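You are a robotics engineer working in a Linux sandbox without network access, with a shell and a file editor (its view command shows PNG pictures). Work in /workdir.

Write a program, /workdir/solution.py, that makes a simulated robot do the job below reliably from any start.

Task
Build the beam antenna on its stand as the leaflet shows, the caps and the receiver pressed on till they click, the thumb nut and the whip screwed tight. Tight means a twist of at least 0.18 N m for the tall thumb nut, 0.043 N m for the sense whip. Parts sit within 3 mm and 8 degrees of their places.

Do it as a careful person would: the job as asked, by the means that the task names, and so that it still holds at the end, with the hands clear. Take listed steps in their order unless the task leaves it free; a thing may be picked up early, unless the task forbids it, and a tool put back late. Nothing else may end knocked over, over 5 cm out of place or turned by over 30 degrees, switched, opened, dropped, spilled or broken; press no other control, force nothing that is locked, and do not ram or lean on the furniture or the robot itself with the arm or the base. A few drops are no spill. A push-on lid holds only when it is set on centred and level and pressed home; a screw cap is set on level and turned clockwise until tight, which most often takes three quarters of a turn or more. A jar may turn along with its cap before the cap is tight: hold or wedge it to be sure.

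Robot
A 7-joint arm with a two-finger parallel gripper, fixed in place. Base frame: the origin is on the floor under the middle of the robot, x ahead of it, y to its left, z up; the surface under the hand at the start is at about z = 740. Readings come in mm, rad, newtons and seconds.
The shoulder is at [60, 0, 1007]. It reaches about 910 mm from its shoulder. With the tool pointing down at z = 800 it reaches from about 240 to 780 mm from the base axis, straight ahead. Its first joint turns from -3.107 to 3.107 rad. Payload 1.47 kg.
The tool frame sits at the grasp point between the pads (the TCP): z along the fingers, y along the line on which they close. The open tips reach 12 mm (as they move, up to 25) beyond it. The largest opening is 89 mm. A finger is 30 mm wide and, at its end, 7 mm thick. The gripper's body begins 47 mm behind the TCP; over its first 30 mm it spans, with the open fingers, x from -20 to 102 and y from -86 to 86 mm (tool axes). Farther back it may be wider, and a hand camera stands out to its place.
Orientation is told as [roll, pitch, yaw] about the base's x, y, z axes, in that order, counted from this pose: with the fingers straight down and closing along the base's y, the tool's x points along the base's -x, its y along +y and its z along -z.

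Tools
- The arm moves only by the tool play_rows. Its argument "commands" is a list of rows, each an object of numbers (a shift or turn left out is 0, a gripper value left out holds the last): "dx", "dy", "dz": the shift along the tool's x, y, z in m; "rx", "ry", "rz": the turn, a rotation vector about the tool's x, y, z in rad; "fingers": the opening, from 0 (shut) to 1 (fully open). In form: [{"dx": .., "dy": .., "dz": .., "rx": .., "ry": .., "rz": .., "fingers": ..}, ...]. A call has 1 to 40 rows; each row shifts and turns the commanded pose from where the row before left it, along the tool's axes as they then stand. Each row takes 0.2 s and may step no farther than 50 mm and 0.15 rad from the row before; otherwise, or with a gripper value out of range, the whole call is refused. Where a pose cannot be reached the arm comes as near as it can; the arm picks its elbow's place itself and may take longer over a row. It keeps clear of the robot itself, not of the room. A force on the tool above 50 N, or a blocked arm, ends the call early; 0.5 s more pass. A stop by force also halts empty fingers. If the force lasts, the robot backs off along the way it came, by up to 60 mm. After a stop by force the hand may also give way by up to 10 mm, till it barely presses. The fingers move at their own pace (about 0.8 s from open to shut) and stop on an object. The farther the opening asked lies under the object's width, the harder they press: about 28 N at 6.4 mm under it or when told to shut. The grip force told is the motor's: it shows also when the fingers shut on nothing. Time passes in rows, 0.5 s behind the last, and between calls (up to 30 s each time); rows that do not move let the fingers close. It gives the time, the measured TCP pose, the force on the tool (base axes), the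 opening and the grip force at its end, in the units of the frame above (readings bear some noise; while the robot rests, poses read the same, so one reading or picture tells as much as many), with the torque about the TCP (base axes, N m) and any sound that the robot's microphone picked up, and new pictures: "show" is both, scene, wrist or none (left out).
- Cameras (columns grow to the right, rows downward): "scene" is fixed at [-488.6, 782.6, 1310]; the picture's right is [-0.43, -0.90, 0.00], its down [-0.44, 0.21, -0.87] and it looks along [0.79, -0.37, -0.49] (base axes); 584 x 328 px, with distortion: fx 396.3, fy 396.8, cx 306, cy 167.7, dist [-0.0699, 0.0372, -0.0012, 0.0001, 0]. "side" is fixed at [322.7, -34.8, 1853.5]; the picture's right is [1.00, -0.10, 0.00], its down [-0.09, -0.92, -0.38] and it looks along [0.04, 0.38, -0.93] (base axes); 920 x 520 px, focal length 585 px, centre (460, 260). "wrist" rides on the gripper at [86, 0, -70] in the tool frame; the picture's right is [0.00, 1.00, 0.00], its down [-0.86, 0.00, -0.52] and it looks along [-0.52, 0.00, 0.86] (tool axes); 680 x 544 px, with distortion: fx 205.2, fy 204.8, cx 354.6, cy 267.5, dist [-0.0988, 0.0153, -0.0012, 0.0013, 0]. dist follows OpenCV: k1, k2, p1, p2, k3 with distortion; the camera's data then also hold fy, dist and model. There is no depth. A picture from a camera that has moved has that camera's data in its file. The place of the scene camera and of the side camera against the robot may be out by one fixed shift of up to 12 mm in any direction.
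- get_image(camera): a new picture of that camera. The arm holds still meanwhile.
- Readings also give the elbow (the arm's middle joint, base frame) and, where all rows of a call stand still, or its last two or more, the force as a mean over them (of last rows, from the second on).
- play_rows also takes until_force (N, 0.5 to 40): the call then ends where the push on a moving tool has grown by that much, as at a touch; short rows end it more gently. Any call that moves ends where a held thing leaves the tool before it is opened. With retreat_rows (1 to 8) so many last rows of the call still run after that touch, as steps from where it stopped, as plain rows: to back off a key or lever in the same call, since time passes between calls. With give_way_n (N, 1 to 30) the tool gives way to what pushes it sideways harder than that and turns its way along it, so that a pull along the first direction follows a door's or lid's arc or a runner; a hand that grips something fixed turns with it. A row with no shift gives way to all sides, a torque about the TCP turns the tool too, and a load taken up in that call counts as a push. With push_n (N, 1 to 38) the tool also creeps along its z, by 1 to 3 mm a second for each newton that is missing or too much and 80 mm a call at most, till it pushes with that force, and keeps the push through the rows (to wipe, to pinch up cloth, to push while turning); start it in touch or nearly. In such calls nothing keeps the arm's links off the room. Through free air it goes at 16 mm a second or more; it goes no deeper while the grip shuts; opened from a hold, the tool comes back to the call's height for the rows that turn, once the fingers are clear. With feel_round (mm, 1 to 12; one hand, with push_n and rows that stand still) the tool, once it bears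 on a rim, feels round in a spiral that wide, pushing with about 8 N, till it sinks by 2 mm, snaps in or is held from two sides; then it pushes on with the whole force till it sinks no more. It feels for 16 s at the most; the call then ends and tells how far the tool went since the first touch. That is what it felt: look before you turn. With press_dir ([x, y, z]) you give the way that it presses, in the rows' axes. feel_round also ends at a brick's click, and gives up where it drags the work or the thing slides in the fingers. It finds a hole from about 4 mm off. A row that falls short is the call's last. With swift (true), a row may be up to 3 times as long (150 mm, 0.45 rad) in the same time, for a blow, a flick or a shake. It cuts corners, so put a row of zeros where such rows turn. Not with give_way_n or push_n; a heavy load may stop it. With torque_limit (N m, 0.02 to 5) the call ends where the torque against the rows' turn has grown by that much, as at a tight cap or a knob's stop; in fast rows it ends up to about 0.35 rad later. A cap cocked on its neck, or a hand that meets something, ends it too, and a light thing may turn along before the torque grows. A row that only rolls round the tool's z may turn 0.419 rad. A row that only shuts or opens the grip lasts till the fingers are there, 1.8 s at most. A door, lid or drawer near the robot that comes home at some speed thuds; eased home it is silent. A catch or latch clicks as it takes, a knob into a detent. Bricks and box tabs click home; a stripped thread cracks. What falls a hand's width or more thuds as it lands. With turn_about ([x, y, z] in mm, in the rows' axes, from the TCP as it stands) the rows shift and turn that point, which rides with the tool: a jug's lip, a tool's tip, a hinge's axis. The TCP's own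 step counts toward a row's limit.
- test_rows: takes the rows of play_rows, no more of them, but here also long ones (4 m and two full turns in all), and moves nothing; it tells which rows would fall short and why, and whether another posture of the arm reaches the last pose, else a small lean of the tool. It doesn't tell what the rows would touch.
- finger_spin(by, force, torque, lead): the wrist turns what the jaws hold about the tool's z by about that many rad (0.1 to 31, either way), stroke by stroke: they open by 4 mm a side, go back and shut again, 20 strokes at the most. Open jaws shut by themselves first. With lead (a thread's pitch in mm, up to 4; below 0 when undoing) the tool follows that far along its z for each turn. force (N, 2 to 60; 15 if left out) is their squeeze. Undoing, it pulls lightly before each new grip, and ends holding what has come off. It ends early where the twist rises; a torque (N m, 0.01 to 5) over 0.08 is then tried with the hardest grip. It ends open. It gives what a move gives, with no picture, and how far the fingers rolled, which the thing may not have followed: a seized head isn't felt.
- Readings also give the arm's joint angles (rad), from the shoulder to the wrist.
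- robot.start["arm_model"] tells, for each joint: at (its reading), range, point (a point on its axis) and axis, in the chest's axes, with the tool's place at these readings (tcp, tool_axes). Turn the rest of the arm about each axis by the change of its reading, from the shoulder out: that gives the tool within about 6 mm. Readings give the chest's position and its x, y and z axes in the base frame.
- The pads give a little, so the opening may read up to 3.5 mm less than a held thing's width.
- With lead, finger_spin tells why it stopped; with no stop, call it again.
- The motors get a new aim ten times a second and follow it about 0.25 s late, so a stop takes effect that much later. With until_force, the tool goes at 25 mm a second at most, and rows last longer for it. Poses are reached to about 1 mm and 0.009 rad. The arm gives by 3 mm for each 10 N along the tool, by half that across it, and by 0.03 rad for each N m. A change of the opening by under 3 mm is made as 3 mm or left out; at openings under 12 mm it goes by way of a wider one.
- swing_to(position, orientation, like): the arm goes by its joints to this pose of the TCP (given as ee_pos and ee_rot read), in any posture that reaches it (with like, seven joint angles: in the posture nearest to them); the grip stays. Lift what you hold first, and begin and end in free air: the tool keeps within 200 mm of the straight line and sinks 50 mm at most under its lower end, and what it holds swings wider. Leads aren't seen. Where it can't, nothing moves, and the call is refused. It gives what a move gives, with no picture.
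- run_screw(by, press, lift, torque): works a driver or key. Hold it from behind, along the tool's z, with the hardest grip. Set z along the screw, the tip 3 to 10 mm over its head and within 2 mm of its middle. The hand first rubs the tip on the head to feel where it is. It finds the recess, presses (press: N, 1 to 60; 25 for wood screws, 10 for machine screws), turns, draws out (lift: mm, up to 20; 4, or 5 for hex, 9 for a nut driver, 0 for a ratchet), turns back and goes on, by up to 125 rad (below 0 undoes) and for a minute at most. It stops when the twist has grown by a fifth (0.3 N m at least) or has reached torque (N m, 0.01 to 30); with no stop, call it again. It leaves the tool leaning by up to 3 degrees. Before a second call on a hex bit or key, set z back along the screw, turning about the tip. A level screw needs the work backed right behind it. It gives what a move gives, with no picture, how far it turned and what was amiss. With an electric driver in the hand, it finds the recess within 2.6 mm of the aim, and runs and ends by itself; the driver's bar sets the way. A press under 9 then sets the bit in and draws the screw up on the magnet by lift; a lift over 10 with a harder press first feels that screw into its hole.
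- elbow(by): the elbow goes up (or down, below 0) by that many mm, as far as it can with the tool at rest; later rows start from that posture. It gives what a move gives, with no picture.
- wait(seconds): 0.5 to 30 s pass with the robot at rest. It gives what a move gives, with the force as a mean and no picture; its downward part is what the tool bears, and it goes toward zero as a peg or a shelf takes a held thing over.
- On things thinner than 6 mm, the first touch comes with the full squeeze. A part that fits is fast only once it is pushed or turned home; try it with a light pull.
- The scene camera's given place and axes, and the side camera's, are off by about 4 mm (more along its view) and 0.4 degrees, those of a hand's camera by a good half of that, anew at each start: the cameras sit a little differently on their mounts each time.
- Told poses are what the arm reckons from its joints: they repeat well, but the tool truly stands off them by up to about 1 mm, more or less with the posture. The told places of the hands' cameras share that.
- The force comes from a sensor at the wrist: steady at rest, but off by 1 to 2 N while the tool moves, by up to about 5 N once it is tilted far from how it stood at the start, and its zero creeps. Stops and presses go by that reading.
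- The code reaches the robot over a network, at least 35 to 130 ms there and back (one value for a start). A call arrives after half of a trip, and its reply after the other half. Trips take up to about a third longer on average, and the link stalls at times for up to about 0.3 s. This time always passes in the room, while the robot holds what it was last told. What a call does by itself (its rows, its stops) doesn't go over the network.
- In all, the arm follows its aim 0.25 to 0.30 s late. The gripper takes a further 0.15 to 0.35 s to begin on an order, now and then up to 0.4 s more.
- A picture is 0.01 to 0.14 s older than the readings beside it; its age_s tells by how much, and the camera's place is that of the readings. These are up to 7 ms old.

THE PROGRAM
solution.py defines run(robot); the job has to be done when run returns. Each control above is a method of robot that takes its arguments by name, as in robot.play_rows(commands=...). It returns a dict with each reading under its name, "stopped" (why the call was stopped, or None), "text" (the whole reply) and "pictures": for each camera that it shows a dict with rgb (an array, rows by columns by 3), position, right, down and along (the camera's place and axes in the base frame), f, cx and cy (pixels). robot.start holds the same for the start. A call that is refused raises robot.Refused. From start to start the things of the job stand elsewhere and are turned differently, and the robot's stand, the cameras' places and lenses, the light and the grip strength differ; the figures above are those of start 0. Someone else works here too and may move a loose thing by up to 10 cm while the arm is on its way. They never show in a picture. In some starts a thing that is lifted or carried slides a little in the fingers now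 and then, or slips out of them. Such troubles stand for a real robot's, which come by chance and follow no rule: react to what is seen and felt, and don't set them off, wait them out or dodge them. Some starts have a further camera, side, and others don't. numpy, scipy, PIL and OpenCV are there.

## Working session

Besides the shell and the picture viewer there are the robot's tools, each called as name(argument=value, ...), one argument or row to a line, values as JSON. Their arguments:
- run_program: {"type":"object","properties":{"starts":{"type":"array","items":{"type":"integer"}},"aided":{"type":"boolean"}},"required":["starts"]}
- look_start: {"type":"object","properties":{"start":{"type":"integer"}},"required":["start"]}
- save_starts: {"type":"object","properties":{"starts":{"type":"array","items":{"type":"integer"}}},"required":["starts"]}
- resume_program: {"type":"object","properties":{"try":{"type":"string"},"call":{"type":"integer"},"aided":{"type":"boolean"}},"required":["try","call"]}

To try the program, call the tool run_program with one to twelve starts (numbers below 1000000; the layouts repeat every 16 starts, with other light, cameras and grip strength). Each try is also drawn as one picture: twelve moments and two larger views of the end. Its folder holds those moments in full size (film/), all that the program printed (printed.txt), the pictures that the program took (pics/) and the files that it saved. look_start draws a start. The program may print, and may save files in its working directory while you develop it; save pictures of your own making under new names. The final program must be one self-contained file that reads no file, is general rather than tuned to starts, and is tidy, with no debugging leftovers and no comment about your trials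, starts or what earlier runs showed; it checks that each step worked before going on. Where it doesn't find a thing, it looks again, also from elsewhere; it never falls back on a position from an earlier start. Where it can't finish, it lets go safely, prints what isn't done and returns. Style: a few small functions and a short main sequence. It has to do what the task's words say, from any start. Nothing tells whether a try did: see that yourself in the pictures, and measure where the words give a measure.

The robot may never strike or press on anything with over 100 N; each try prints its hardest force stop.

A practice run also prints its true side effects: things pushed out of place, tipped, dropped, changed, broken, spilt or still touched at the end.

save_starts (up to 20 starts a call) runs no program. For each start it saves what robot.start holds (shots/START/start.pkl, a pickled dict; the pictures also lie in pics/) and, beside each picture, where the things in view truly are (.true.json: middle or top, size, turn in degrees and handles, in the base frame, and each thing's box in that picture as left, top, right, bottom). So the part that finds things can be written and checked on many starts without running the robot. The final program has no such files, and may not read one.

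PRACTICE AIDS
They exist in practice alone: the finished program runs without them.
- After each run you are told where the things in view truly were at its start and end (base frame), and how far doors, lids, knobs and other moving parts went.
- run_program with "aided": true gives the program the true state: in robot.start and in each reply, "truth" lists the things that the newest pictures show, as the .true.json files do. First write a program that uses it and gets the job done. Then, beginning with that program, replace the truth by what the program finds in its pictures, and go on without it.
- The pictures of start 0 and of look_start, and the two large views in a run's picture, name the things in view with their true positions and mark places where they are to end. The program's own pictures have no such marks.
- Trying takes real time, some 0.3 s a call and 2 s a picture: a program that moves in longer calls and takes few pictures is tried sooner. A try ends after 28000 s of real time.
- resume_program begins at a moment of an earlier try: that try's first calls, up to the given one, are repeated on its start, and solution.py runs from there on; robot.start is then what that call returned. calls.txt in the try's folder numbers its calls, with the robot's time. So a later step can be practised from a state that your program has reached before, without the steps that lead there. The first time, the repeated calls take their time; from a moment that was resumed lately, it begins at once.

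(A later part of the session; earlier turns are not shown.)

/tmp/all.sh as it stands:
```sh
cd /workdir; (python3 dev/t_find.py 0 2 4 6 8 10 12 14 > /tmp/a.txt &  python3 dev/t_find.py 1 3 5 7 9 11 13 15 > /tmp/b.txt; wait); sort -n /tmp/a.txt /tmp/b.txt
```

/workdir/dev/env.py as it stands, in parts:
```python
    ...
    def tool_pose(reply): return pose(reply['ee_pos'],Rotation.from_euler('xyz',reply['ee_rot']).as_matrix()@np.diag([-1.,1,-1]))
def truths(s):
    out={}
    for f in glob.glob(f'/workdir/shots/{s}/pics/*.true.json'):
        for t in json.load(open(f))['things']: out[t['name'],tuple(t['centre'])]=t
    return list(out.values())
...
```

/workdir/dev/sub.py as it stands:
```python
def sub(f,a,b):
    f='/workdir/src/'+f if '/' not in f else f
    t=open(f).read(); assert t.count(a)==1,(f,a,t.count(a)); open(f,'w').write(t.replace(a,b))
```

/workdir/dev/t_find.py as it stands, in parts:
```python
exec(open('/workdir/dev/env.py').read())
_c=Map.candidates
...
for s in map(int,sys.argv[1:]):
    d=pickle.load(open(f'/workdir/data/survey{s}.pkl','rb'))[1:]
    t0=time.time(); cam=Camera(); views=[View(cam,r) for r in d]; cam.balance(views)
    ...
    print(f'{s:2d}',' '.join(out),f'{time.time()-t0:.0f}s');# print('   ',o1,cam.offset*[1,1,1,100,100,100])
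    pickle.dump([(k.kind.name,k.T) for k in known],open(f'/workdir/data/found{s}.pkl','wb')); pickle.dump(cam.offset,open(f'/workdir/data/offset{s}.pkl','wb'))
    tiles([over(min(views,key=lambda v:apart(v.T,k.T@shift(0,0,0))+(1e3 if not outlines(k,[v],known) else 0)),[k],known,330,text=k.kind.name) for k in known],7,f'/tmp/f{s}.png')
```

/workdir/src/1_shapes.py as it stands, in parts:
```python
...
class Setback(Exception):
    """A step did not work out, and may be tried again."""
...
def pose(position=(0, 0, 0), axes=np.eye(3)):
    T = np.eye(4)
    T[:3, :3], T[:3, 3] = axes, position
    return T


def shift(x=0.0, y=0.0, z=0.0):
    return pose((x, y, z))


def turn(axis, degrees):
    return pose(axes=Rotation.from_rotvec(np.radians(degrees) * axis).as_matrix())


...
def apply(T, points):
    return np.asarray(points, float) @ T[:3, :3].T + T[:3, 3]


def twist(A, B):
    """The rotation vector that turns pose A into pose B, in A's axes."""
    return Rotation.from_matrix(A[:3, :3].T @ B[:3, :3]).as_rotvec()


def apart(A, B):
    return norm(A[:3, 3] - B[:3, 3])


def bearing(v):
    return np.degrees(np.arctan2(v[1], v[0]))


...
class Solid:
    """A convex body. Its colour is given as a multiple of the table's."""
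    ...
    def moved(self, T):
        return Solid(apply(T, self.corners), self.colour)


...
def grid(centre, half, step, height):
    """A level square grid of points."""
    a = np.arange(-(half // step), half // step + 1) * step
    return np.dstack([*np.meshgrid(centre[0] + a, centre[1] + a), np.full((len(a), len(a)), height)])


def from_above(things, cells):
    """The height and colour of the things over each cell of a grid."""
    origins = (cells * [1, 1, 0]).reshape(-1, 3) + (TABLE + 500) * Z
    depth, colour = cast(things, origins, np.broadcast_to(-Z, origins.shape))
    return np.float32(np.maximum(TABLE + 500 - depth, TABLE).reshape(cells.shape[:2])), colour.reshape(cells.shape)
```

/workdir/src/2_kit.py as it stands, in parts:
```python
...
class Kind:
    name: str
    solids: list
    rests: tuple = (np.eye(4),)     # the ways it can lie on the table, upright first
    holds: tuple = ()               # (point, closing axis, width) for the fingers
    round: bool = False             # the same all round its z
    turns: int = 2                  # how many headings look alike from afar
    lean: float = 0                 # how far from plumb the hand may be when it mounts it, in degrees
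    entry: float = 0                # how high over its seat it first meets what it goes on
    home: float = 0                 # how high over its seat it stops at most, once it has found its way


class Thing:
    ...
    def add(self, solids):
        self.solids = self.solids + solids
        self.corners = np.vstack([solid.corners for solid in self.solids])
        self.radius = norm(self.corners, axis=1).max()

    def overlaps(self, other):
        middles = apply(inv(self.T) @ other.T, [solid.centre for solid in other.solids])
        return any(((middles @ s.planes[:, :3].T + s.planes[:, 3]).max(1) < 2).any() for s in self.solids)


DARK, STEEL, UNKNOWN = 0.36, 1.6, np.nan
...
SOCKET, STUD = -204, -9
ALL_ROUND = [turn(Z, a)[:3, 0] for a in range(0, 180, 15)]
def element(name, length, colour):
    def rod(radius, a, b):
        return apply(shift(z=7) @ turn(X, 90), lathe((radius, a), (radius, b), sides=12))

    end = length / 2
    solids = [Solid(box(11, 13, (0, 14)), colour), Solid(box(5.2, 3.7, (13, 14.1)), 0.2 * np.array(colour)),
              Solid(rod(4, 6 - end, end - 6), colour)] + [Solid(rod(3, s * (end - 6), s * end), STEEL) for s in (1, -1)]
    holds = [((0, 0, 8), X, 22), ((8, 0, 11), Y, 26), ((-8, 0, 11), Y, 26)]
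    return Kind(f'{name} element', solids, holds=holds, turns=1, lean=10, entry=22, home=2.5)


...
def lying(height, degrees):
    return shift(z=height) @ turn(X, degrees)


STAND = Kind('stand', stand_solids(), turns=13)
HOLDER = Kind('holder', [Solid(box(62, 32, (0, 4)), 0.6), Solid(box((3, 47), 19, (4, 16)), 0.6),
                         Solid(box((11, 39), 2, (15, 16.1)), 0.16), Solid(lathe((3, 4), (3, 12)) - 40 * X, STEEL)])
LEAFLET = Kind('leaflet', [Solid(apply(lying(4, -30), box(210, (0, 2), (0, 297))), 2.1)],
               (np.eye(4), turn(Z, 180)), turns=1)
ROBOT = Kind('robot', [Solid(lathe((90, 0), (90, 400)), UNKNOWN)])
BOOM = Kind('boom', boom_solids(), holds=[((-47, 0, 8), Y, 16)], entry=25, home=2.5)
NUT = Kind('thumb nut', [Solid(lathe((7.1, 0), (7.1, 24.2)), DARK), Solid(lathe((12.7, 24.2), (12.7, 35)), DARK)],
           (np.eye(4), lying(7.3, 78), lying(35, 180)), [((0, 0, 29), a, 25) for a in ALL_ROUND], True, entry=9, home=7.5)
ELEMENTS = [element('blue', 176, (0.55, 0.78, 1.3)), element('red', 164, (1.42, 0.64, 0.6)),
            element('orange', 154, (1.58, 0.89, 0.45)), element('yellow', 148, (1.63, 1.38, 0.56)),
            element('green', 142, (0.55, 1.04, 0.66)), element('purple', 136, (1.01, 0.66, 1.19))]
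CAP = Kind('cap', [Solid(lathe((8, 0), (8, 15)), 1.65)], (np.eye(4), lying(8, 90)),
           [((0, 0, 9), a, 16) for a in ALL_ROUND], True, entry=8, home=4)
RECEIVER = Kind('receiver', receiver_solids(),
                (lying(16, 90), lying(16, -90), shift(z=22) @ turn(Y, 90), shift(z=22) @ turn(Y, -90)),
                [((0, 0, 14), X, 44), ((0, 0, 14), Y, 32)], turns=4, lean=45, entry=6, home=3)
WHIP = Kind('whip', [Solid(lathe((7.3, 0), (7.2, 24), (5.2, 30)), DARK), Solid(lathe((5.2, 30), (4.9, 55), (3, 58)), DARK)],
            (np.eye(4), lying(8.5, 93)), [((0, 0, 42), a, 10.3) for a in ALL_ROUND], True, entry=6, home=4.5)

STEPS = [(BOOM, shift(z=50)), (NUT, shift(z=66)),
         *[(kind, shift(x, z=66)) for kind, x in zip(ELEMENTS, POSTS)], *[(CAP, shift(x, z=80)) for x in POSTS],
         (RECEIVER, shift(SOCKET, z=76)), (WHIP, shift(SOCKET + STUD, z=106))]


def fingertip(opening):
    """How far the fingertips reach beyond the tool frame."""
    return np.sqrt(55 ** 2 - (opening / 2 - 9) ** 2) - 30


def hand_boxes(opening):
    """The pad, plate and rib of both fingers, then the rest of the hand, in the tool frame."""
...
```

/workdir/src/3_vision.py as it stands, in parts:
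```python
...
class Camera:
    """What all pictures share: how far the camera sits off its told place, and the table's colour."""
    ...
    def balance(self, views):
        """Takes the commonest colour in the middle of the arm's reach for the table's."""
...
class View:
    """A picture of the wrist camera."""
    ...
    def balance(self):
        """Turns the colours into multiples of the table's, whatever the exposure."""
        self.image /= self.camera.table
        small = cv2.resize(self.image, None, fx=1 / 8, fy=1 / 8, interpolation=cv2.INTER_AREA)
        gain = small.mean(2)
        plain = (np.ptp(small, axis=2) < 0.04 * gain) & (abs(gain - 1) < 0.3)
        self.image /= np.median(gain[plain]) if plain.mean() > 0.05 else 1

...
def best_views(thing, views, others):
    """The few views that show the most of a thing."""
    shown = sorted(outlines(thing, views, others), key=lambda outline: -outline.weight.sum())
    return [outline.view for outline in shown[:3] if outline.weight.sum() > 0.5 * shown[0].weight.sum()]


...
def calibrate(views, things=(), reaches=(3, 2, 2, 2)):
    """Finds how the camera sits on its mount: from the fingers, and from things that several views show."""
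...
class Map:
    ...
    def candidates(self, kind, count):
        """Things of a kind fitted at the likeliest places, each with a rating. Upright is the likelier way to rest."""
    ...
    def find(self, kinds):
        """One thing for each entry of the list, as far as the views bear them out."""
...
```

```bash
cd /workdir && python3 - <<'E'
exec(open('dev/sub.py').read())
f='2_kit.py'
sub(f,"""    home: float = 0                 # how high over its seat it stops at most, once it has found its way
""","""    bears: float = 0                # how high over its seat it comes to bear once it has found its way in
    astray: float = 5               # from what height on it cannot have found its way in
""")
sub(f,"""    def overlaps(self, other):
        middles = apply(inv(self.T) @ other.T, [solid.centre for solid in other.solids])
        return any(((middles @ s.planes[:, :3].T + s.planes[:, 3]).max(1) < 2).any() for s in self.solids)
""","""    def touches(self, points, margin):
        local = apply(inv(self.T), points)
        return any(((local @ s.planes[:, :3].T + s.planes[:, 3]).max(1) < margin).any() for s in self.solids)

    def overlaps(self, other):
        return self.touches(apply(other.T, [solid.centre for solid in other.solids]), 2)
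""")
sub(f,"entry=22, home=2.5)","entry=22)")
sub(f,"holds=[((-47, 0, 8), Y, 16)], entry=25, home=2.5)","holds=[((-50, 0, 8), Y, 16)], entry=25)")
sub(f,"""(np.eye(4), lying(7.3, 78), lying(35, 180)), [((0, 0, 29), a, 25) for a in ALL_ROUND], True, entry=9, home=7.5)""",
"""(np.eye(4), lying(7.3, 78)), [((0, 0, 30), a, 25) for a in ALL_ROUND], True, entry=9, bears=6, astray=7.8)""")
sub(f,"True, entry=8, home=4)","True, entry=8, bears=1.3)")
sub(f,"turns=4, lean=45, entry=6, home=3)","turns=4, lean=45, entry=6, bears=1.8, astray=3.5)")
sub(f,"True, entry=6, home=4.5)","True, entry=6, bears=3, astray=4.8)")
sub(f,"""def fingertip(opening):""","""ELBOW_ROOM = Solid(box((-300, -165), (-330, 0), (0, 60)), UNKNOWN)    # kept free for the hand beside the socket


def fingertip(opening):""")
t=open('src/'+f).read().replace("z=106))]\n\n\nELBOW","z=106))]\nELBOW"); open('src/'+f,'w').write(t)
E
cat > src/4_arm.py <<'E'
# ---------------------------------------------------------------- moving

CARRY = TABLE + 135                         # how high the hand and its load travel
DOWN = turn(X, 180)                         # fingers down, camera ahead


def cloud(bodies, spacing):
    """A lattice of points that fills the bounding box of each body."""
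    return np.vstack([list(product(*[np.linspace(a, b, int((b - a) / spacing) + 2) for a, b in zip(c.min(0), c.max(0))]))
                      for c in bodies])


@lru_cache
def hand_points(opening):
    boxes = hand_boxes(opening)
    return np.vstack([cloud(boxes[:6], 5), cloud(boxes[6:], 12)])


def lifted(T, points):
    """The pose raised so that the points it carries clear the carrying height."""
    return shift(z=max(0, CARRY - apply(T, points)[:, 2].min())) @ T


class Relief:
    """How high the things stand over each 2 mm cell of the table."""

    def __init__(self, things):
        self.cells = grid((350, 100), 800, 2, TABLE)
        self.heights = {0: np.float32(self.cells[..., 2])}
        for thing in things:
            corners = apply(thing.T, thing.corners)
            v, u = self.index(corners)
            window = np.s_[v.min():v.max() + 1, u.min():u.max() + 1]
            self.heights[0][window] = np.maximum(self.heights[0][window], from_above([thing], self.cells[window])[0])

    def index(self, points):
        u, v = np.clip(((points - self.cells[0, 0])[:, :2] / 2).round().astype(int), 0, len(self.cells) - 1).T
        return v, u

    def clearance(self, points, margin):
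        """How high the lowest of the points is over all that lies within the margin around it."""
        if margin not in self.heights:
            self.heights[margin] = cv2.dilate(self.heights[0], np.ones((margin + 1, margin + 1), np.uint8))
        return (points[:, 2] - self.heights[margin][self.index(points)]).min()


class Linkage:
    """The arm's joints: where they put the tool, and how they reach a pose."""
    UPPER, FORE, CRANK, TOOL = 297.67, 351.16, 76, 246.8      # link lengths
    UPPER_BEND, ELBOW_BEND = 0.1773, 0.3998                   # angles built into the links

    def __init__(self, start):
        model, chest = start['arm_model'], pose(start['chest position'], np.transpose(start['chest axes']))
        self.at, (self.low, self.high) = np.array(model['at']), np.transpose(model['range'])
        self.pivots, self.axes = apply(chest, model['point']), model['axis'] @ chest[:3, :3].T
        self.tool = chest @ pose(model['tcp'], np.transpose(model['tool_axes']))

    def place(self, q):
        """The tool's pose and points along the forearm and wrist, for the given joint angles."""
        T, pivots = np.eye(4), []
        for pivot, axis, angle in zip(self.pivots, self.axes, np.degrees(q - self.at)):
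            pivots.append(apply(T, pivot))
            T = T @ pose(pivot) @ turn(axis, angle) @ pose(-pivot)
        return T @ self.tool, np.vstack([np.linspace(pivots[3], pivots[4], 6), pivots[6]])

    def solve(self, T, q7):
        """Joint angles, elbow up, for each roll of the tool; they hold where the returned misfit is zero."""
        R, crank = T[:3, :3], np.outer(np.cos(q7), T[:3, 0]) - np.outer(np.sin(q7), T[:3, 1])
        wrist, hinge = T[:3, 3] - self.TOOL * R[:, 2] - self.CRANK * crank - self.pivots[0], np.cross(crank, R[:, 2])
        cosine = ((wrist ** 2).sum(1) - self.UPPER ** 2 - self.FORE ** 2) / (2 * self.UPPER * self.FORE)
        q1, bend = np.arctan2(wrist[:, 1], wrist[:, 0]), np.arccos(np.clip(cosine, -1, 1))
        q2 = (np.arctan2(norm(wrist[:, :2], axis=1), wrist[:, 2]) - self.UPPER_BEND
              - np.arctan2(self.FORE * np.sin(bend), self.UPPER + self.FORE * np.cos(bend)))
        q4 = bend + self.ELBOW_BEND
        fore = np.c_[np.sin(q2 + q4) * np.cos(q1), np.sin(q2 + q4) * np.sin(q1), np.cos(q2 + q4)]
        side = np.c_[-np.sin(q1), np.cos(q1), 0 * q1]
        q5 = np.arctan2((np.cross(side, hinge) * fore).sum(1), (side * hinge).sum(1))
        q6 = np.arctan2((np.cross(fore, R[:, 2]) * hinge).sum(1), fore @ R[:, 2])
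        return np.c_[q1, q2, 0 * q1, q4, q5, q6, q7], (hinge * fore).sum(1)

    def postures(self, T):
        """The joint angles that reach a pose with room to spare."""
        rolls = np.linspace(-3, 3, 61)
        misfit = self.solve(T, rolls)[1]
        i = np.nonzero(misfit[:-1] * misfit[1:] <= 0)[0]
        q = self.solve(T, rolls[i] + 0.1 * misfit[i] / (misfit[i] - misfit[i + 1] + 1e-12))[0]
        return q[((q > self.low + 0.1) & (q < self.high - 0.1)).all(1) & (q[:, 3] > self.ELBOW_BEND + 0.3)]

    def clearance(self, q, relief, points):
        """How far the arm and the points that ride on its tool stay over the things."""
        T, forearm = self.place(q)
        return min(relief.clearance(apply(T, points), 20), relief.clearance(forearm, 50) - 55)

    def posture(self, T, relief, points):
        """The strain and angles of the easiest posture from which the tool can come straight down to a pose."""
        options = [(0.06 * top[6] ** 2 + 0.1 * top[4] ** 2 + 0.15 / (q[3] - self.ELBOW_BEND) ** 2, top)
                   for q in self.postures(T) for top in self.postures(lifted(T, points))
                   if abs(top - q).max() < 0.8 and relief.clearance(self.place(q)[1], 50) > 65
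                   and self.clearance(top, relief, points) > 12]
        return min(options, key=lambda option: option[0], default=(np.inf, None))

    def route(self, start, end, relief, points):
        """Postures to pass through, with the shoulder raised on the way as far as it takes to clear all things."""
        for lifts in sorted(product((0, 0.25, 0.5), repeat=2), key=sum):
            stops, passed = [start, start - lifts[0] * np.eye(7)[1], end - lifts[1] * np.eye(7)[1], end], []
            for a, b in zip(stops, stops[1:]):
                passed += list(np.linspace(a, b, int(np.ceil(abs(b - a)[:6].max() / 1.1 - 1e-3)) + 1)[1:])
            if all(self.clearance(q, relief, points) > 10 for a, b in zip(stops, stops[1:]) for q in np.linspace(a, b, 16)[1:]):
                return passed[:-1] + [end]
        raise Setback('there is no clear way for the arm')


class Arm:
    """The robot, with the pose it was last sent to (aim) and the pose it reads (T)."""

    def __init__(self, robot):
        self.robot, self.linkage, self.camera = robot, Linkage(robot.start), Camera()
        self.reply, self.T = robot.start, tool_pose(robot.start)
        self.aim = self.T

    def call(self, control, **arguments):
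        try:
            self.reply = getattr(self.robot, control)(**arguments)
        except self.robot.Refused as refusal:
            raise Setback(str(refusal))
        self.T = tool_pose(self.reply)
        stop = self.reply['stopped']
        if stop and 'asked' not in stop:
            self.aim = self.T
            raise Setback(stop)

    def told(self, words):
        return words in self.reply['text']

    def move(self, T, step=30, touch=None):
        """Goes straight to a pose, or till it feels the force of touch; tells whether it felt that."""
        start, way, spin = self.aim, T[:3, 3] - self.aim[:3, 3], twist(self.aim, T)
        n = int(np.clip(np.ceil(max(norm(way) / step, norm(spin) / 0.1)), 1, 40))
        axes = [start[:3, :3] @ Rotation.from_rotvec(spin * i / n).as_matrix() for i in range(n)]
        rows = [dict(zip(('dx', 'dy', 'dz', 'rx', 'ry', 'rz'), (np.r_[way @ R / 1000, spin] / n).tolist())) for R in axes]
        self.call('play_rows', commands=rows, **({'until_force': touch} if touch else {}))
        felt = bool(self.reply['stopped'])
        self.aim = pose(way * ((self.T - T)[:3, 3] @ way) / (way @ way)) @ T if felt else T
        return felt

    def lower(self, T, step, touch):
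        """Goes down to a pose by touch, trying on once if it is stopped well short; tells how far short it stays."""
        if self.move(T, step, touch) and self.T[2, 3] - T[2, 3] > 5:
            self.move(T, 2, touch)
        return self.T[2, 3] - T[2, 3]

    def rise(self, points):
        if apart(lifted(self.aim, points), self.aim) > 1:
            self.move(lifted(self.aim, points))

    def travel(self, T, relief, points):
        """Goes up to the carrying height, and along at that height till it is over a pose."""
        self.rise(points)
        end = self.linkage.posture(T, relief, points)[1]
        if end is None:
            raise Setback('a place is out of reach')
        for q in self.linkage.route(np.array(self.reply['joint angles']), end, relief, points):
            goal = lifted(T, points) if q is end else self.linkage.place(q)[0]
            angles = Rotation.from_matrix(goal[:3, :3] * [-1, 1, -1]).as_euler('xyz')
            self.call('swing_to', position=goal[:3, 3].tolist(), orientation=angles.tolist(), like=q.tolist())
            self.aim = goal

    def open(self, width):
        self.call('play_rows', commands=[{'fingers': min(width / 89, 1)}])

    def holds(self, width):
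        return -3.5 < self.reply['opening'] - width < 2.5 and self.reply['finger_force'] > 8

    def look(self):
        self.call('play_rows', commands=[{}], show='wrist')
        return View(self.camera, self.reply)

E
cat > src/5_plan.py <<'E'
# ---------------------------------------------------------------- planning

SLACK = 14                                  # how much wider than a part the fingers open to take it


@dataclass
class Plan:
    grip: np.ndarray        # the tool's pose in the part's frame
    width: float
    target: np.ndarray      # where the part is to go


def grips(part, target, lean):
    """Ways to hold a part that keep the hand within lean of plumb at the target, each with its awkwardness."""
    for (point, axis, width), sign, pitch in product(part.kind.holds, (1, -1), np.arange(-67.5, 68, 7.5)):
        across = sign * part.T[:3, :3] @ axis
        ahead = np.cross(Z, across)
        if abs(across[2]) < 0.15:
            level = pose(apply(part.T, point), np.c_[ahead / norm(ahead), across, np.cross(ahead / norm(ahead), across)])
            grip = inv(part.T) @ level @ turn(Y, pitch)
            tilt = np.degrees(np.arccos(np.clip(-target[2] @ grip[:, 2], -1, 1)))
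            if tilt < lean + 4:
                yield (pitch / 45) ** 2 + (tilt / 45) ** 2, grip, width


def best_pads(part, grip, width, target, relief):
    """Slides the pads over the hold till the fingers touch nothing at either end; gives the cost and that grip."""
    opened, shut = hand_points(width + SLACK), hand_points(width + 3)
    best = np.inf, None
    for side, depth in product((0, 4, -4, 8, -8, 11.5, -11.5), (8, 6.5, 5, 3)):
        slid, cost = grip @ shift(side, 0, depth - fingertip(width)), (side / 10) ** 2 + ((8 - depth) / 6) ** 2
        if cost < best[0]:
            hand = apply(part.T @ slid, np.vstack([opened, shut]))
            gap = relief.clearance(hand, 2)
            if gap > 1 and relief.clearance(apply(target @ slid, hand_points(width + 8)), 0) > 1:
                cost += 0.4 * max(2.9 - gap, 0) + 0.6 * (relief.clearance(hand, 6) < 1)
                if cost < best[0] and not part.touches(hand[hand[:, 2] < part.T[2, 3] + 40], 0.8):
                    best = cost, slid
    return best


def plan_move(arm, part, targets, lean, relief):
    """The best way to take a part and bring it to one of the targets, which differ only in their heading."""
    def strain(T, width):
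        return arm.linkage.posture(T @ shift(z=5 - fingertip(width)), relief, hand_points(width + SLACK))[0]

    options = [(cost + 0.2 * norm(twist(arm.T, part.T @ grip)), grip, width) for cost, grip, width in grips(part, targets[0], lean)]
    least, best = np.inf, None
    for cost, grip, width in sorted(options, key=lambda option: option[0]):
        if cost + 0.1 < least and (cost := cost + strain(part.T @ grip, width)) < least:
            strains = [strain(target @ grip, width) for target in targets]
            for i in np.argsort(strains)[:3]:
                if cost + strains[i] < least:
                    extra, slid = best_pads(part, grip, width, targets[i], relief)
                    if cost + strains[i] + extra < least:
                        least, best = cost + strains[i] + extra, Plan(slid, width, targets[i])
    return best


def seatings(kind, seat):
    """The poses in which a part may sit on its seat."""
    return [seat @ turn(Z, a) for a in range(0, 360, 30 if kind.round else 180 if kind in ELEMENTS else 360)]


def free_spots(part, things, taken):
    """Roomy places on the table between the things, best first; for each, the poses that the part can rest in there."""
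    cells = taken.cells[..., :2]
    v, u = taken.index(np.array([thing.T[:3, 3] for thing in things if thing.kind is not ROBOT]))
    table = cv2.fillConvexPoly(np.zeros(cells.shape[:2], np.uint8), cv2.convexHull(np.int32(np.c_[u, v])), 1)
    room = 2 * cv2.distanceTransform(np.uint8(taken.heights[0] == TABLE), cv2.DIST_L2, 3)
    worth = (np.minimum(room, 80) - abs(norm(cells, axis=2) - 470) / 8 - norm(cells - part.T[:2, 3], axis=2) / 30 + 200)
    worth *= cv2.erode(table, np.ones((9, 9))) * (room > part.corners[:, 0].max() + 22)
    rest = part.kind.rests[0] if part.kind.round else max(part.kind.rests, key=lambda rest: rest[2, :3] @ part.T[2, :3])
    body = cloud([solid.corners for solid in part.solids], 8)
    for _ in range(12):
        v, u = np.unravel_index(worth.argmax(), worth.shape)
        poses = [pose(taken.cells[v, u]) @ turn(Z, a) @ rest for a in range(0, 360, 30)]
        if worth[v, u] > 0:
            yield [T for T in poses if taken.clearance(apply(T, body) * [1, 1, 0] + TABLE * Z, 14) == 0]
        cv2.circle(worth, (int(u), int(v)), 20, 0, -1)


def plan_squeeze(arm, antenna, others):
    """A nearly level pose with one finger over the receiver and one under the boom, and the pose to come in from."""
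    around, relief, hand = Relief(others), Relief([antenna, *others]), hand_points(72)
    for yaw, dip in product((10, 18, 25), (12, 16, 20)):
        T = antenna.T @ shift(SOCKET + 13, 0, 77) @ turn(Z, -yaw) @ turn(X, -90 - dip) @ turn(Z, 180) @ shift(z=-fingertip(56))
        before = T @ shift(z=-50)
        if (min(around.clearance(apply(T, hand), 6), relief.clearance(apply(before, hand), 6)) > 3
                and np.isfinite(arm.linkage.posture(before, relief, hand)[0])):
            return T, before
    raise Setback('there is no room to press the receiver on')

E
cat > src/6_job.py <<'E'
# ---------------------------------------------------------------- the job

HOVER = 45                                      # how high over its grip the hand takes a last look at a part
NEARLY = (3, 3, 0.4, 0.003, 0.003, 0.02)        # how unsure the pose of the antenna is, once it has been seen
IN_HAND = (1, 0.5, 2, 0.005, 0.04, 0.005)       # how unsure the pose of a held part is, along the tool's axes
SEARCH = [(0, 0)] + [turn(Z, a + 20 * r)[:2, 0] * r for r, n in ((1.3, 4), (2.6, 8)) for a in range(0, 360, 360 // n)]


class Job:
    """What is known of the table, what is in the hand, and what is still to do."""

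    def __init__(self, robot):
        self.arm, self.steps = Arm(robot), list(STEPS)
        self.things = [Thing(ROBOT, pose(self.arm.linkage.pivots[0] * [1, 1, 0] + TABLE * Z))]
        self.antenna = self.held = self.plan = self.taken_from = None
        self.rounds = 0

    def besides(self, *things):
        return [thing for thing in self.things if thing not in things]

    def missing(self):
        kinds = [STAND, LEAFLET, HOLDER] + [kind for kind, _ in self.steps]
        for thing in self.things[1:]:
            kinds.remove(thing.kind)
        return kinds

    def pairs(self):
        """The known parts in the order of their steps, each with its seat."""
        pairs = {}
        for kind, seat in self.steps:
            parts = [thing for thing in self.besides(*pairs) if thing.kind is kind]
            if parts:
                pairs[min(parts, key=lambda part: apart(part.T, self.antenna.T @ seat))] = seat
        return list(pairs.items())

    def built(self, count):
        """The antenna as it will be after so many more steps."""
        antenna = Thing(STAND, self.antenna.T)
        antenna.add(self.antenna.solids[len(STAND.solids):])
        antenna.add([solid.moved(seat) for kind, seat in self.steps[:count] for solid in kind.solids])
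        return antenna

    def load(self):
        """Points that fill the hand and what it holds, in the tool frame."""
        points = hand_points(round(self.arm.reply['opening']))
        if self.held is None:
            return points
        return np.vstack([points, apply(inv(self.plan.grip), cloud([solid.corners for solid in self.held.solids], 12))])

    def travel(self, T):
        self.arm.travel(T, Relief(self.besides(self.held)), self.load())


def look_round(job):
    """Pictures of the whole table from above; each round takes them from other places."""
    job.rounds += 1
    job.arm.open(89)
    views = []
    for heading in np.arange(-60, 81, 35) + (0, 17, -12)[(job.rounds - 1) % 3]:
        out, pitch = (480, 20) if job.rounds % 2 else (440, 12)
        job.travel(job.things[0].T @ turn(Z, heading) @ shift(out, 0, 275) @ DOWN @ turn(Y, pitch))
        views.append(job.arm.look())
    if job.arm.camera.table is None:
        job.arm.camera.balance(views)
        calibrate(views, reaches=(12, 8, 4, 2))
    return views


def find_missing(job, views):
    for large in (True, False):
        kinds = [kind for kind in job.missing() if (kind in (STAND, LEAFLET, HOLDER, BOOM)) == large]
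        if kinds:
            job.things += Map(views, (400, 100), 800, job.things).find(kinds)


def study_stand(job, views):
    """Looks at the stand from close by, which gives its heading and calibrates the camera."""
    stand = next((thing for thing in job.things if thing.kind is STAND), None)
    if stand is None:
        raise Setback('the stand is not to be seen')
    outward, near = pose(stand.T[:3, 3]) @ turn(Z, bearing(stand.T[:3, 3])), []
    for heading in (80, 0, -80):
        job.travel(outward @ shift(-20, 0, 150) @ turn(Z, heading) @ DOWN)
        near.append(job.arm.look())
    guesses = [Thing(STAND, outward @ turn(Z, a)) for a in range(-150, -29, 15)]
    stand.T = max(guesses, key=lambda guess: fit(guess, near, job.besides(stand))).T
    calibrate(views + near, [thing for thing in job.things if thing.kind in (STAND, BOOM, *ELEMENTS)])
    for thing in job.things[1:]:
        fit(thing, best_views(thing, views + near, job.things), job.things, reaches=(3, 2))
    job.antenna = stand


def over_seat(job, views):
    """The part of the present step where it rests on or in its seat, if the views show it there."""
    kind, seat = job.steps[0]
    parts = [Thing(kind, job.antenna.T @ shift(z=height) @ seat) for height in np.arange(0, kind.entry, 6)]
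    views = best_views(parts[0], views, job.things)
    ratings = [fit(part, views, job.things, (1, 1, 3, 0.02, 0.02, 0.02), reaches=(3, 2, 2)) for part in parts]
    return [parts[np.argmax(ratings)]] if max(ratings) > 0.4 else []


def survey(job):
    """Finds all things anew, with a second round of pictures if some are missing."""
    views = look_round(job)
    job.things = [thing for thing in job.things if thing.kind in (ROBOT, LEAFLET) or thing is job.antenna]
    if job.antenna:
        fit(job.antenna, best_views(job.antenna, views, job.things), job.things, reaches=(12, 8, 4, 2))
        job.things += over_seat(job, views)
    find_missing(job, views)
    if job.missing():
        views += look_round(job)
        find_missing(job, views)
    if job.antenna is None:
        study_stand(job, views)


def locate(job, part):
    """Finds a part again from close by, also if it has been moved."""
    view, others = job.arm.look(), job.besides(part)
    found = [(fit(part, [view], others) + 0.05, part)]
    found += [(rating, thing) for rating, thing in Map([view], part.T[:3, 3], 160, others).candidates(part.kind, 2)
              if not any(other.overlaps(thing) for other in others)]
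    rating, best = max(found, key=lambda entry: entry[0])
    if rating < SEEN + 0.05:
        raise Setback(f'the {part.kind.name} is not where it was')
    part.T = best.T


def grasp(job, part, targets, lean):
    """Shuts the fingers on a part in a way that suits one of the targets."""
    arm, relief = job.arm, Relief(job.besides(part))
    for look in range(5):
        plan = plan_move(arm, part, targets, lean, relief)
        if plan is None:
            raise Setback(f'there is no way to take the {part.kind.name}')
        above = shift(z=HOVER) @ part.T @ plan.grip
        if look and apart(above, arm.aim) < 15 and norm(twist(arm.aim, above)) < 0.3:
            break
        arm.rise(job.load())
        arm.open(plan.width + SLACK)
        job.travel(part.T @ plan.grip)
        arm.move(above)
        locate(job, part)
    else:
        raise Setback(f'the {part.kind.name} does not stay put')
    arm.move(above)
    short = arm.lower(part.T @ plan.grip, 5, 4)
    if short > 4:
        raise Setback(f'something is in the way of the {part.kind.name}')
    if arm.reply['stopped']:
        arm.move(shift(z=1) @ arm.aim)
    arm.open(0)
    if not arm.holds(plan.width):
        arm.open(plan.width + SLACK)
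        raise Setback(f'the fingers missed the {part.kind.name}')
    offset = inv(part.T @ plan.grip) @ arm.T
    plan.grip = plan.grip @ shift(offset[0, 3], 0, offset[2, 3])
    job.held, job.plan, job.taken_from = part, plan, arm.aim


def carry(job, height):
    """Brings the held part to a height over its target, and sees there how it sits in the fingers."""
    arm, part, plan = job.arm, job.held, job.plan
    job.travel(plan.target @ plan.grip)
    arm.move(shift(z=height + 12) @ plan.target @ plan.grip)
    view = arm.look()
    part.T = arm.T @ inv(plan.grip)
    if not arm.holds(plan.width) or fit(part, [view], job.things, IN_HAND, arm.T[:3, :3], (10, 6, 3, 2, 2)) < SEEN:
        raise Setback(f'the {part.kind.name} does not sit right in the fingers')
    plan.grip = inv(part.T) @ arm.T
    return view


def release(job, slack):
    job.arm.open(job.plan.width + slack)
    job.held = None
    job.arm.move(shift(z=HOVER) @ job.arm.aim)


def restage(job, part, seats, later):
    """Moves a part to a free spot from which it can go straight to its seat; tells whether there was a way."""
    finished = job.built(len(job.steps))
    finished.add([ELBOW_ROOM])
    now, kind = Relief(job.besides(part)), part.kind
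    for poses in free_spots(part, job.things, Relief([finished, *job.besides(part)])):
        if kind.round and not (poses and plan_move(job.arm, Thing(kind, poses[0]), seats, kind.lean, later)):
            continue
        poses = [T for T in poses if kind.round or plan_move(job.arm, Thing(kind, T), seats, kind.lean, later)]
        if poses and plan_move(job.arm, part, poses, 65, now):
            grasp(job, part, poses, 65)
            carry(job, 0)
            if job.arm.lower(shift(z=-2) @ job.plan.target @ job.plan.grip, 2, 3) > 6:
                raise Setback(f'the {kind.name} met something on its way down')
            part.T = job.plan.target
            release(job, SLACK)
            return True
    return False


def make_ready(job, part, seat, others):
    """Sees to it that a part can go straight to its seat among the other things; tells whether it can."""
    seats, later = seatings(part.kind, job.antenna.T @ seat), Relief(others)
    return bool(plan_move(job.arm, part, seats, part.kind.lean, later)) or restage(job, part, seats, later)


def lay_out(job):
    """Stands the screws up and moves the parts that the antenna would cover or that lie too far off."""
    pairs = job.pairs()
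    for i, (part, seat) in enumerate(pairs):
        make_ready(job, part, seat, [job.built(i), *job.besides(job.antenna, *dict(pairs[:i + 1]))])


def insert(job):
    """Lines the held part up over its seat and lowers it, feeling around till it finds its way in."""
    arm, plan, kind = job.arm, job.plan, job.held.kind
    view, seat = carry(job, kind.entry), inv(job.antenna.T) @ plan.target
    if fit(job.antenna, [view], job.things, NEARLY, focus=plan.target[:3, 3]) < SEEN:
        raise Setback('the antenna is not where it was')
    for offset in SEARCH:
        goal = shift(*offset) @ job.antenna.T @ seat @ plan.grip
        over = shift(z=kind.entry + 2.5) @ goal
        arm.move(over)
        error = (over - arm.T)[:2, 3]
        arm.lower(shift(*error / 2, kind.bears - 1) @ goal, 2, 4)
        if arm.T[2, 3] - goal[2, 3] < kind.astray:
            return
        arm.move(over)
    raise Setback(f'the {kind.name} does not go on')


def press(job, seat):
    """Pushes a cap down till it clicks, leaning towards the stand so that the antenna does not tip."""
    arm, start = job.arm, job.arm.aim
    inward = -0.4 * np.sign(seat[0, 3]) * np.clip((abs(seat[0, 3]) - 70) / 100, 0, 1)
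    for _ in range(20):
        arm.move(pose(job.antenna.T[:3, :3] @ (inward, -0.25, -0.7)) @ arm.aim)
        if arm.told('snap') or arm.reply['force'][2] > 20 or arm.T[2, 3] < start[2, 3] - 7:
            break
    clicked = arm.told('snap') or arm.reply['force'][2] > 20
    arm.move(shift(z=-1) @ start, 3)
    if not clicked:
        raise Setback('the cap did not click')


def screw(job, torque):
    """Turns the held part clockwise till the twist has twice in a row risen to the torque."""
    arm, axis, stops = job.arm, job.arm.aim, 0
    for _ in range(10):
        arm.call('finger_spin', by=9.0, force=22, torque=torque, lead=1.0)
        arm.aim = arm.T
        stops = stops + 1 if arm.told('torque asked') else 0
        if stops == 2:
            return
        arm.move(shift(z=arm.T[2, 3] - axis[2, 3]) @ axis @ turn(Z, bearing((inv(axis) @ arm.T)[:, 0])))
    raise Setback('the thread does not tighten')


def squeeze(job, receiver):
    """Presses the receiver into its socket between the fingers, as a push from above would tip the stand."""
    arm = job.arm
    T, before = plan_squeeze(arm, job.antenna, job.besides(job.antenna, receiver))
    arm.rise(job.load())
    arm.open(72)
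    job.travel(before)
    arm.move(before, 20)
    if arm.move(T, 4, 4) and arm.move(T, 2, 4):
        arm.move(before, 10)
        raise Setback('the fingers do not get round the receiver')
    arm.open(0)
    clicked = arm.told('snap') or 53 < arm.reply['opening'] < 56
    arm.open(72)
    arm.move(before, 10)
    if not clicked:
        raise Setback('the receiver did not click')


def inspect(job, part, seat):
    """Checks by sight that the part sits on its seat, and where the antenna now stands."""
    view = job.arm.look()
    fit(job.antenna, [view], job.things, reaches=(10, 6, 3, 2))
    part.T = job.antenna.T @ seat
    rating = fit(part, [view], job.things, (1, 1, 5, 0.02, 0.02, 0.02))
    if rating < SEEN or apart(part.T, job.antenna.T @ seat) > 4:
        raise Setback(f'the {part.kind.name} does not sit on its seat')


def mount_next(job):
    kind, seat = job.steps[0]
    if kind in job.missing() and not any(thing.kind is kind for thing in job.things):
        raise Setback(f'the {kind.name} is not to be seen')
    part = job.pairs()[0][0]
    entered = apart(part.T, job.antenna.T @ seat) < kind.astray
    if not entered and not make_ready(job, part, seat, job.besides(part)):
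        raise Setback(f'there is no way to take the {kind.name}')
    grasp(job, part, seatings(kind, job.antenna.T @ seat), kind.lean)
    if not entered:
        insert(job)
    job.taken_from, part.T = None, job.antenna.T @ seat
    if kind is CAP:
        press(job, seat)
    if kind in (NUT, WHIP):
        screw(job, 0.25 if kind is NUT else 0.075)
    release(job, 8)
    inspect(job, part, seat)
    if kind is RECEIVER:
        squeeze(job, part)
    job.things.remove(part)
    job.antenna.add([solid.moved(seat) for solid in kind.solids])
    job.steps.pop(0)


def let_go(job):
    """Puts what is held back where it was taken from, unless it is on its seat, and lifts the hand clear."""
    arm = job.arm
    if job.held and job.taken_from is not None and arm.holds(job.plan.width):
        job.travel(job.taken_from)
        arm.lower(job.taken_from, 4, 3)
    if job.held:
        release(job, 8)
    arm.rise(job.load())


def persist(job, action, tries=5):
    """Does an action; after a setback it lets go, looks over the table again and starts the action anew."""
    for attempt in range(tries):
        try:
            if attempt or job.antenna is None:
                let_go(job)
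                survey(job)
            return action(job)
        except Setback as setback:
            print('Setback:', setback)
    raise Setback('too many setbacks')


def run(robot):
    job = Job(robot)
    try:
        persist(job, lay_out)
        while job.steps:
            persist(job, mount_next)
        print('The antenna is built.')
    except Setback:
        print('Not mounted:', ', '.join(kind.name for kind, _ in job.steps))
    try:
        let_go(job)
        job.arm.move(shift(z=60) @ job.arm.aim)
    except Setback as setback:
        print('The hand could not be drawn back:', setback)
E
cat > dev/build.sh <<'E'
#!/bin/bash
# dev/build.sh [dbg [extra.py]]
cd /workdir
python3 - "$@" <<'P'
import glob,sys
parts=[open(f).read().strip('\n') for f in sorted(glob.glob('src/*.py'))]
if len(sys.argv)>1: parts+=[open('dev/dbg.py').read()]+[open(f).read() for f in sys.argv[2:]]
open('solution.py','w').write('\n\n\n'.join(parts)+'\n')
P
python3 -c "import ast;ast.parse(open('solution.py').read())" && wc -l solution.py
E
chmod +x dev/build.sh
cat > dev/t_plan.py <<'E'
exec(open('/workdir/dev/env.py').read())
KINDS={x.name:x for x in [STAND,BOOM,HOLDER,LEAFLET,*ELEMENTS,RECEIVER,CAP,NUT,WHIP]}
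class Fake:
    class Refused(Exception): pass
    def __init__(s,start): s.start=start
def desc(job,part,plan):
    a=part.T@plan.grip; b=plan.target@plan.grip; hold=[h for h in part.kind.holds if h[2]==plan.width]
    p=min([apply(inv(plan.grip),h[0]) for h in hold],key=lambda p:abs(p[0]))
    return f"{part.kind.name.split()[0]}[r{norm(part.T[:2,3]):.0f} t{np.degrees(np.arccos(min(1,-a[2,2]))):.0f}/{np.degrees(np.arccos(min(1,-b[2,2]))):.0f} s{p[0]:.0f} d{fingertip(plan.width)-p[2]:.1f} w{plan.width:.0f}]"
def go(job,T,n):
    relief=Relief(job.besides(job.held)); pts=job.load(); end=job.arm.linkage.posture(T,relief,pts)[1]
    if end is None: n.append('UNREACH'); return
    try: r=job.arm.linkage.route(job.q,end,relief,pts); n.append(len(r))
    except Setback: n.append('NOROUTE')
    job.q=end; job.arm.T=T
def fake_move(job,part,targets,lean,tag):
    plan=plan_move(job.arm,part,targets,lean,Relief(job.besides(part))); n=[]
    job.arm.reply=dict(opening=plan.width+14); go(job,part.T@plan.grip,n); job.held,job.plan=part,plan; job.arm.reply=dict(opening=plan.width); go(job,plan.target@plan.grip,n); job.held=None
    d=desc(job,part,plan)
    if tag=='*' or any(x!=1 for x in n) or 't0/0 s0' not in d.replace('s-0','s0'): out.append(tag+d+('' if n==[1,1] else str(n)))
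    job.plan=plan
def grasp(job,part,poses,lean): fake_move(job,part,poses,lean,'*')
def carry(job,h): pass
def release(job,s): pass
for s in map(int,sys.argv[1:]):
    t0=time.time(); st=pickle.load(open(f'/workdir/data/survey{s}.pkl','rb'))[0]; job=Job(Fake(st)); job.arm.lower=lambda *a:0; out=[]
    job.things+=[Thing(KINDS[n],T) for n,T in pickle.load(open(f'/workdir/data/found{s}.pkl','rb'))]
    if s==0 and ELEMENTS[0] in job.missing(): job.things.append(Thing(ELEMENTS[0],shift(842,338,TABLE)@turn(Z,47)))
    if s==8 and CAP in job.missing(): job.things.append(Thing(CAP,shift(*max([t['centre'] for t in truths(8) if 'cap' in t['name']],key=lambda c:norm(c[:2]))[:2],TABLE)))
    a=job.antenna=[t for t in job.things if t.kind is STAND][0]; lf=[t for t in job.things if t.kind is LEAFLET][0]
    a.T=pose(a.T[:3,3])@turn(Z,45*round(bearing(lf.T[:,1])/45)-90); job.q=np.array([0,-.1,0,2.1,0,.95,0])
    lay_out(job); t1=time.time()
    while job.steps:
        kind,seat=job.steps[0]; part=job.pairs()[0][0]
        if not make_ready(job,part,seat,job.besides(part)): out.append('FAIL '+kind.name)
        else: fake_move(job,part,seatings(kind,a.T@seat),kind.lean,'')
        job.things.remove(part); a.add([x.moved(seat) for x in kind.solids]); job.steps.pop(0)
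        if kind is RECEIVER:
            try: T,b=plan_squeeze(job.arm,a,job.besides(a)); n=[]; job.arm.reply=dict(opening=72); go(job,b,n); out.append(f'sq{n}{job.q.round(1)}')
            except Setback as e: out.append('NO SQUEEZE')
    print(f'{s:2d} {t1-t0:.0f}+{time.time()-t1:.0f}s',' '.join(out),flush=True)
E
bash /tmp/all.sh | cut -c1-60 && timeout 250 python3 dev/t_plan.py 1
```

```text
 0 sta:57/10 boo:76/0 hol:60/14 lea:79/5 blu:X/21 red:74/0 o
 1 sta:64/0 boo:59/0 hol:52/11 lea:70/7 blu:70/0 red:68/0 or
 2 sta:59/15 boo:44/0 hol:62/0 lea:79/20 blu:79/0 red:75/0 o
 3 sta:53/0 boo:64/0 hol:57/0 lea:79/1 blu:69/0 red:74/0 ora
 4 sta:57/13 boo:71/0 hol:66/18 lea:64/12 blu:66/0 red:69/0 
 5 sta:66/10 boo:83/0 hol:54/14 lea:71/13 blu:74/0 red:80/0 
 6 sta:55/6 boo:81/0 hol:56/13 lea:85/5 blu:63/0 red:79/0 or
 7 sta:55/2 boo:80/0 hol:68/10 lea:76/18 blu:78/0 red:78/0 o
 8 sta:61/16 boo:74/0 hol:67/19 lea:83/14 blu:75/0 red:77/0 
 9 sta:57/0 boo:78/0 hol:54/0 lea:81/14 blu:75/0 red:79/0 or
10 sta:52/12 boo:84/0 hol:53/6 lea:71/2 blu:74/0 red:75/0 or
11 sta:63/11 boo:77/0 hol:59/16 lea:77/12 blu:72/0 red:73/0 
12 sta:63/0 boo:80/0 hol:52/0 lea:75/20 blu:71/0 red:74/0 or
13 sta:56/13 boo:55/0 hol:65/16 lea:67/13 blu:65/0 red:73/0 
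14 sta:62/6 boo:64/0 hol:38/13 lea:72/5 blu:66/0 red:70/0 or
15 sta:59/15 boo:73/0 hol:58/0 lea:86/36 blu:78/0 red:81/0 o
 1 40+17s *thumb[r443 t23/56 s4 d6.5 w25][1, 2] *red[r373 t15/15 s11 d6.5 w26][2, 1] *green[r559 t0/0 s-0 d5.0 w22] *cap[r565 t0/0 s0 d5.0 w16] *cap[r300 t15/15 s-4 d3.0 w16][3, 3] *cap[r794 t15/15 s4 d3.0 w16][2, 1] *receiver[r709 t0/0 s-0 d8.0 w44] *whip[r482 t45/48 s-12 d3.0 w10] FAIL boom red[r385 t8/8 s0 d3.0 w22][2, 2] orange[r389 t8/7 s12 d6.5 w26]['UNREACH', 1] cap[r602 t0/0 s-4 d5.0 w16] cap[r753 t0/0 s0 d6.5 w16][2, 3] receiver[r675 t53/37 s-4 d6.5 w44][2, 1] sq[4][ 1.1  0.5  0.   2.4  1.4 -1.3 -1.8] whip[r611 t0/0 s0 d8.0 w10][3, 1]
```

```bash
cd /workdir && sed -i 's/lathe((90, 0), (90, 400))/lathe((90, 0), (90, 220))/' src/2_kit.py && cat > /tmp/d.py <<'E'
import sys; sys.argv=sys.argv[:1]
exec(open('/workdir/dev/t_plan.py').read())
s=1
st=pickle.load(open(f'/workdir/data/survey{s}.pkl','rb'))[0]; job=Job(Fake(st))
job.things+=[Thing(KINDS[n],T) for n,T in pickle.load(open(f'/workdir/data/found{s}.pkl','rb'))]
a=job.antenna=[t for t in job.things if t.kind is STAND][0]; a.T=pose(a.T[:3,3])@turn(Z,-90)
for part,seat in job.pairs()[:5]:
    relief=Relief(job.besides(part)); tg=a.T@seat; print(part.kind.name,part.T[:3,3],part.T[2,:3])
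    for cost,grip,w in list(grips(part,tg,part.kind.lean))[:6]:
        g=grip@shift(z=5-fingertip(w)); T=part.T@g; L=job.arm.linkage
        hand=apply(T,np.vstack([hand_points(w+14),hand_points(w+3)]))
        print('  ',round(cost,2),w,L.postures(T),L.posture(T,relief,hand_points(w+14))[0],L.posture(tg@g,relief,hand_points(w+14))[0],relief.clearance(hand,2),relief.clearance(apply(tg@g,hand_points(w+8)),0),part.touches(hand[hand[:,2]<part.T[2,3]+40],0.8))
E
python3 /tmp/d.py
```

```text
boom [343.45  91.78 739.93] [ 0. -0.  1.]
   0.0 16 [[ 0.46 -0.04  0.    2.79  0.    0.39 -1.1 ]] 0.09804473767325568 0.15945648996802353 2.8476285234738725 38.065251532935235 False
   0.0 16 [[ 0.46 -0.04  0.    2.79  0.    0.39  2.05]] 0.2776552676213018 0.23159936069565348 2.8476285234738725 38.065251532935235 False
thumb nut [428.06 114.22 747.25] [0.   0.98 0.21]
blue element [ 508.5  -281.36  739.94] [ 0. -0.  1.]
   0.06 22 [[-0.53  0.46 -0.    2.07 -0.22  0.55 -1.92]] 0.2953180261877185 0.06973409529733227 1.055075768181723 67.34098924834814 False
   0.0 22 [[-0.56  0.49 -0.    2.    0.    0.65 -2.13]] 0.3314379357718499 0.06131134106634331 3.009993236702371 69.28448181396504 False
   0.06 22 [[-0.6   0.53 -0.    1.91  0.15  0.77 -2.29]] 0.3679899399825409 0.058174402151977056 1.055075768181723 67.32804148132959 False
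   0.06 22 [[-0.6   0.53 -0.    1.91  0.15  0.77  0.86]] 0.11592776034104396 0.47702640558408504 1.055075768181723 67.32804148132959 False
   0.0 22 [[-0.56  0.49 -0.    2.    0.    0.65  1.01]] 0.11957381684946108 0.5067209582527895 3.009993236702371 69.28448181396504 False
   0.06 22 [[-0.53  0.46 -0.    2.07 -0.22  0.55  1.22]] 0.1343350086087348 0.532927556971177 1.055075768181723 67.34098924834814 False
red element [ 277.45 -249.82  739.85] [0. 0. 1.]
   0.06 22 [[-0.9   0.04 -0.    2.66  0.19  0.53  0.68]] 0.0655517184836711 0.061092864492368774 0.9628339232165217 67.33205038945493 False
   0.0 22 [[-0.85 -0.   -0.    2.75 -0.    0.4   0.89]] 0.0750948257479914 0.05309333728238595 2.91775138039975 67.92351010786024 False
   0.06 22 [[-0.72  0.32 -0.    2.28  2.9  -0.49 -1.9 ]
 [-0.85 -0.03 -0.    2.81 -0.35  0.3   1.23]] 0.09434694234626181 0.048919614515410846 0.9628339232165217 67.3369792126714 False
   0.06 22 [[-0.85 -0.03 -0.    2.81 -0.35  0.3  -1.91]
 [-0.72  0.32 -0.    2.28  2.9  -0.49  1.24]] 0.29006062818013234 0.5121855183689716 0.9628339232165217 67.3369792126714 False
   0.0 22 [[-0.85 -0.   -0.    2.75 -0.    0.4  -2.25]] 0.3304201678778754 0.536898390931893 2.91775138039975 67.92351010786024 False
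   0.06 22 [[-0.9   0.04 -0.    2.66  0.19  0.53 -2.46]] 0.36978667992351955 0.5585612769780175 0.9628339232165217 67.33205038945493 False
orange element [388.19 -23.86 739.92] [-0.  0.  1.]
   0.06 22 [[-0.03 -0.01 -0.    2.75 -0.33  0.42 -1.29]
 [ 0.08  0.38  0.    2.21  2.9  -0.58  1.87]] 0.15476762225529925 0.05543910897910948 1.036402346437285 6.7420823014387 False
   0.0 22 [[-0.07 -0.01 -0.    2.76 -0.    0.4  -1.63]] 0.18578667470791194 0.04752889954827186 2.9913197487485377 8.292043182178531 False
   0.06 22 [[-0.11  0.   -0.    2.73  0.31  0.44 -1.95]
 [-0.22  0.39 -0.    2.19 -2.91 -0.6   1.17]] 0.22623423022607808 0.04236396280208236 1.036402346437285 8.103967671870578 False
   0.06 22 [[-0.22  0.39 -0.    2.19 -2.91 -0.6  -1.97]
 [-0.11  0.   -0.    2.73  0.31  0.44  1.19]] 0.1368734474181471 0.5536512442339939 1.036402346437285 8.103967671870578 False
   0.0 22 [[-0.07 -0.01 -0.    2.76 -0.    0.4   1.51]] 0.1647300016865303 inf 2.9913197487485377 8.292043182178531 False
   0.06 22 [[ 0.08  0.38  0.    2.21  2.9  -0.58 -1.27]
 [-0.03 -0.01 -0.    2.75 -0.33  0.42  1.85]] 0.20320690291995594 inf 1.036402346437285 6.7420823014387 False
```

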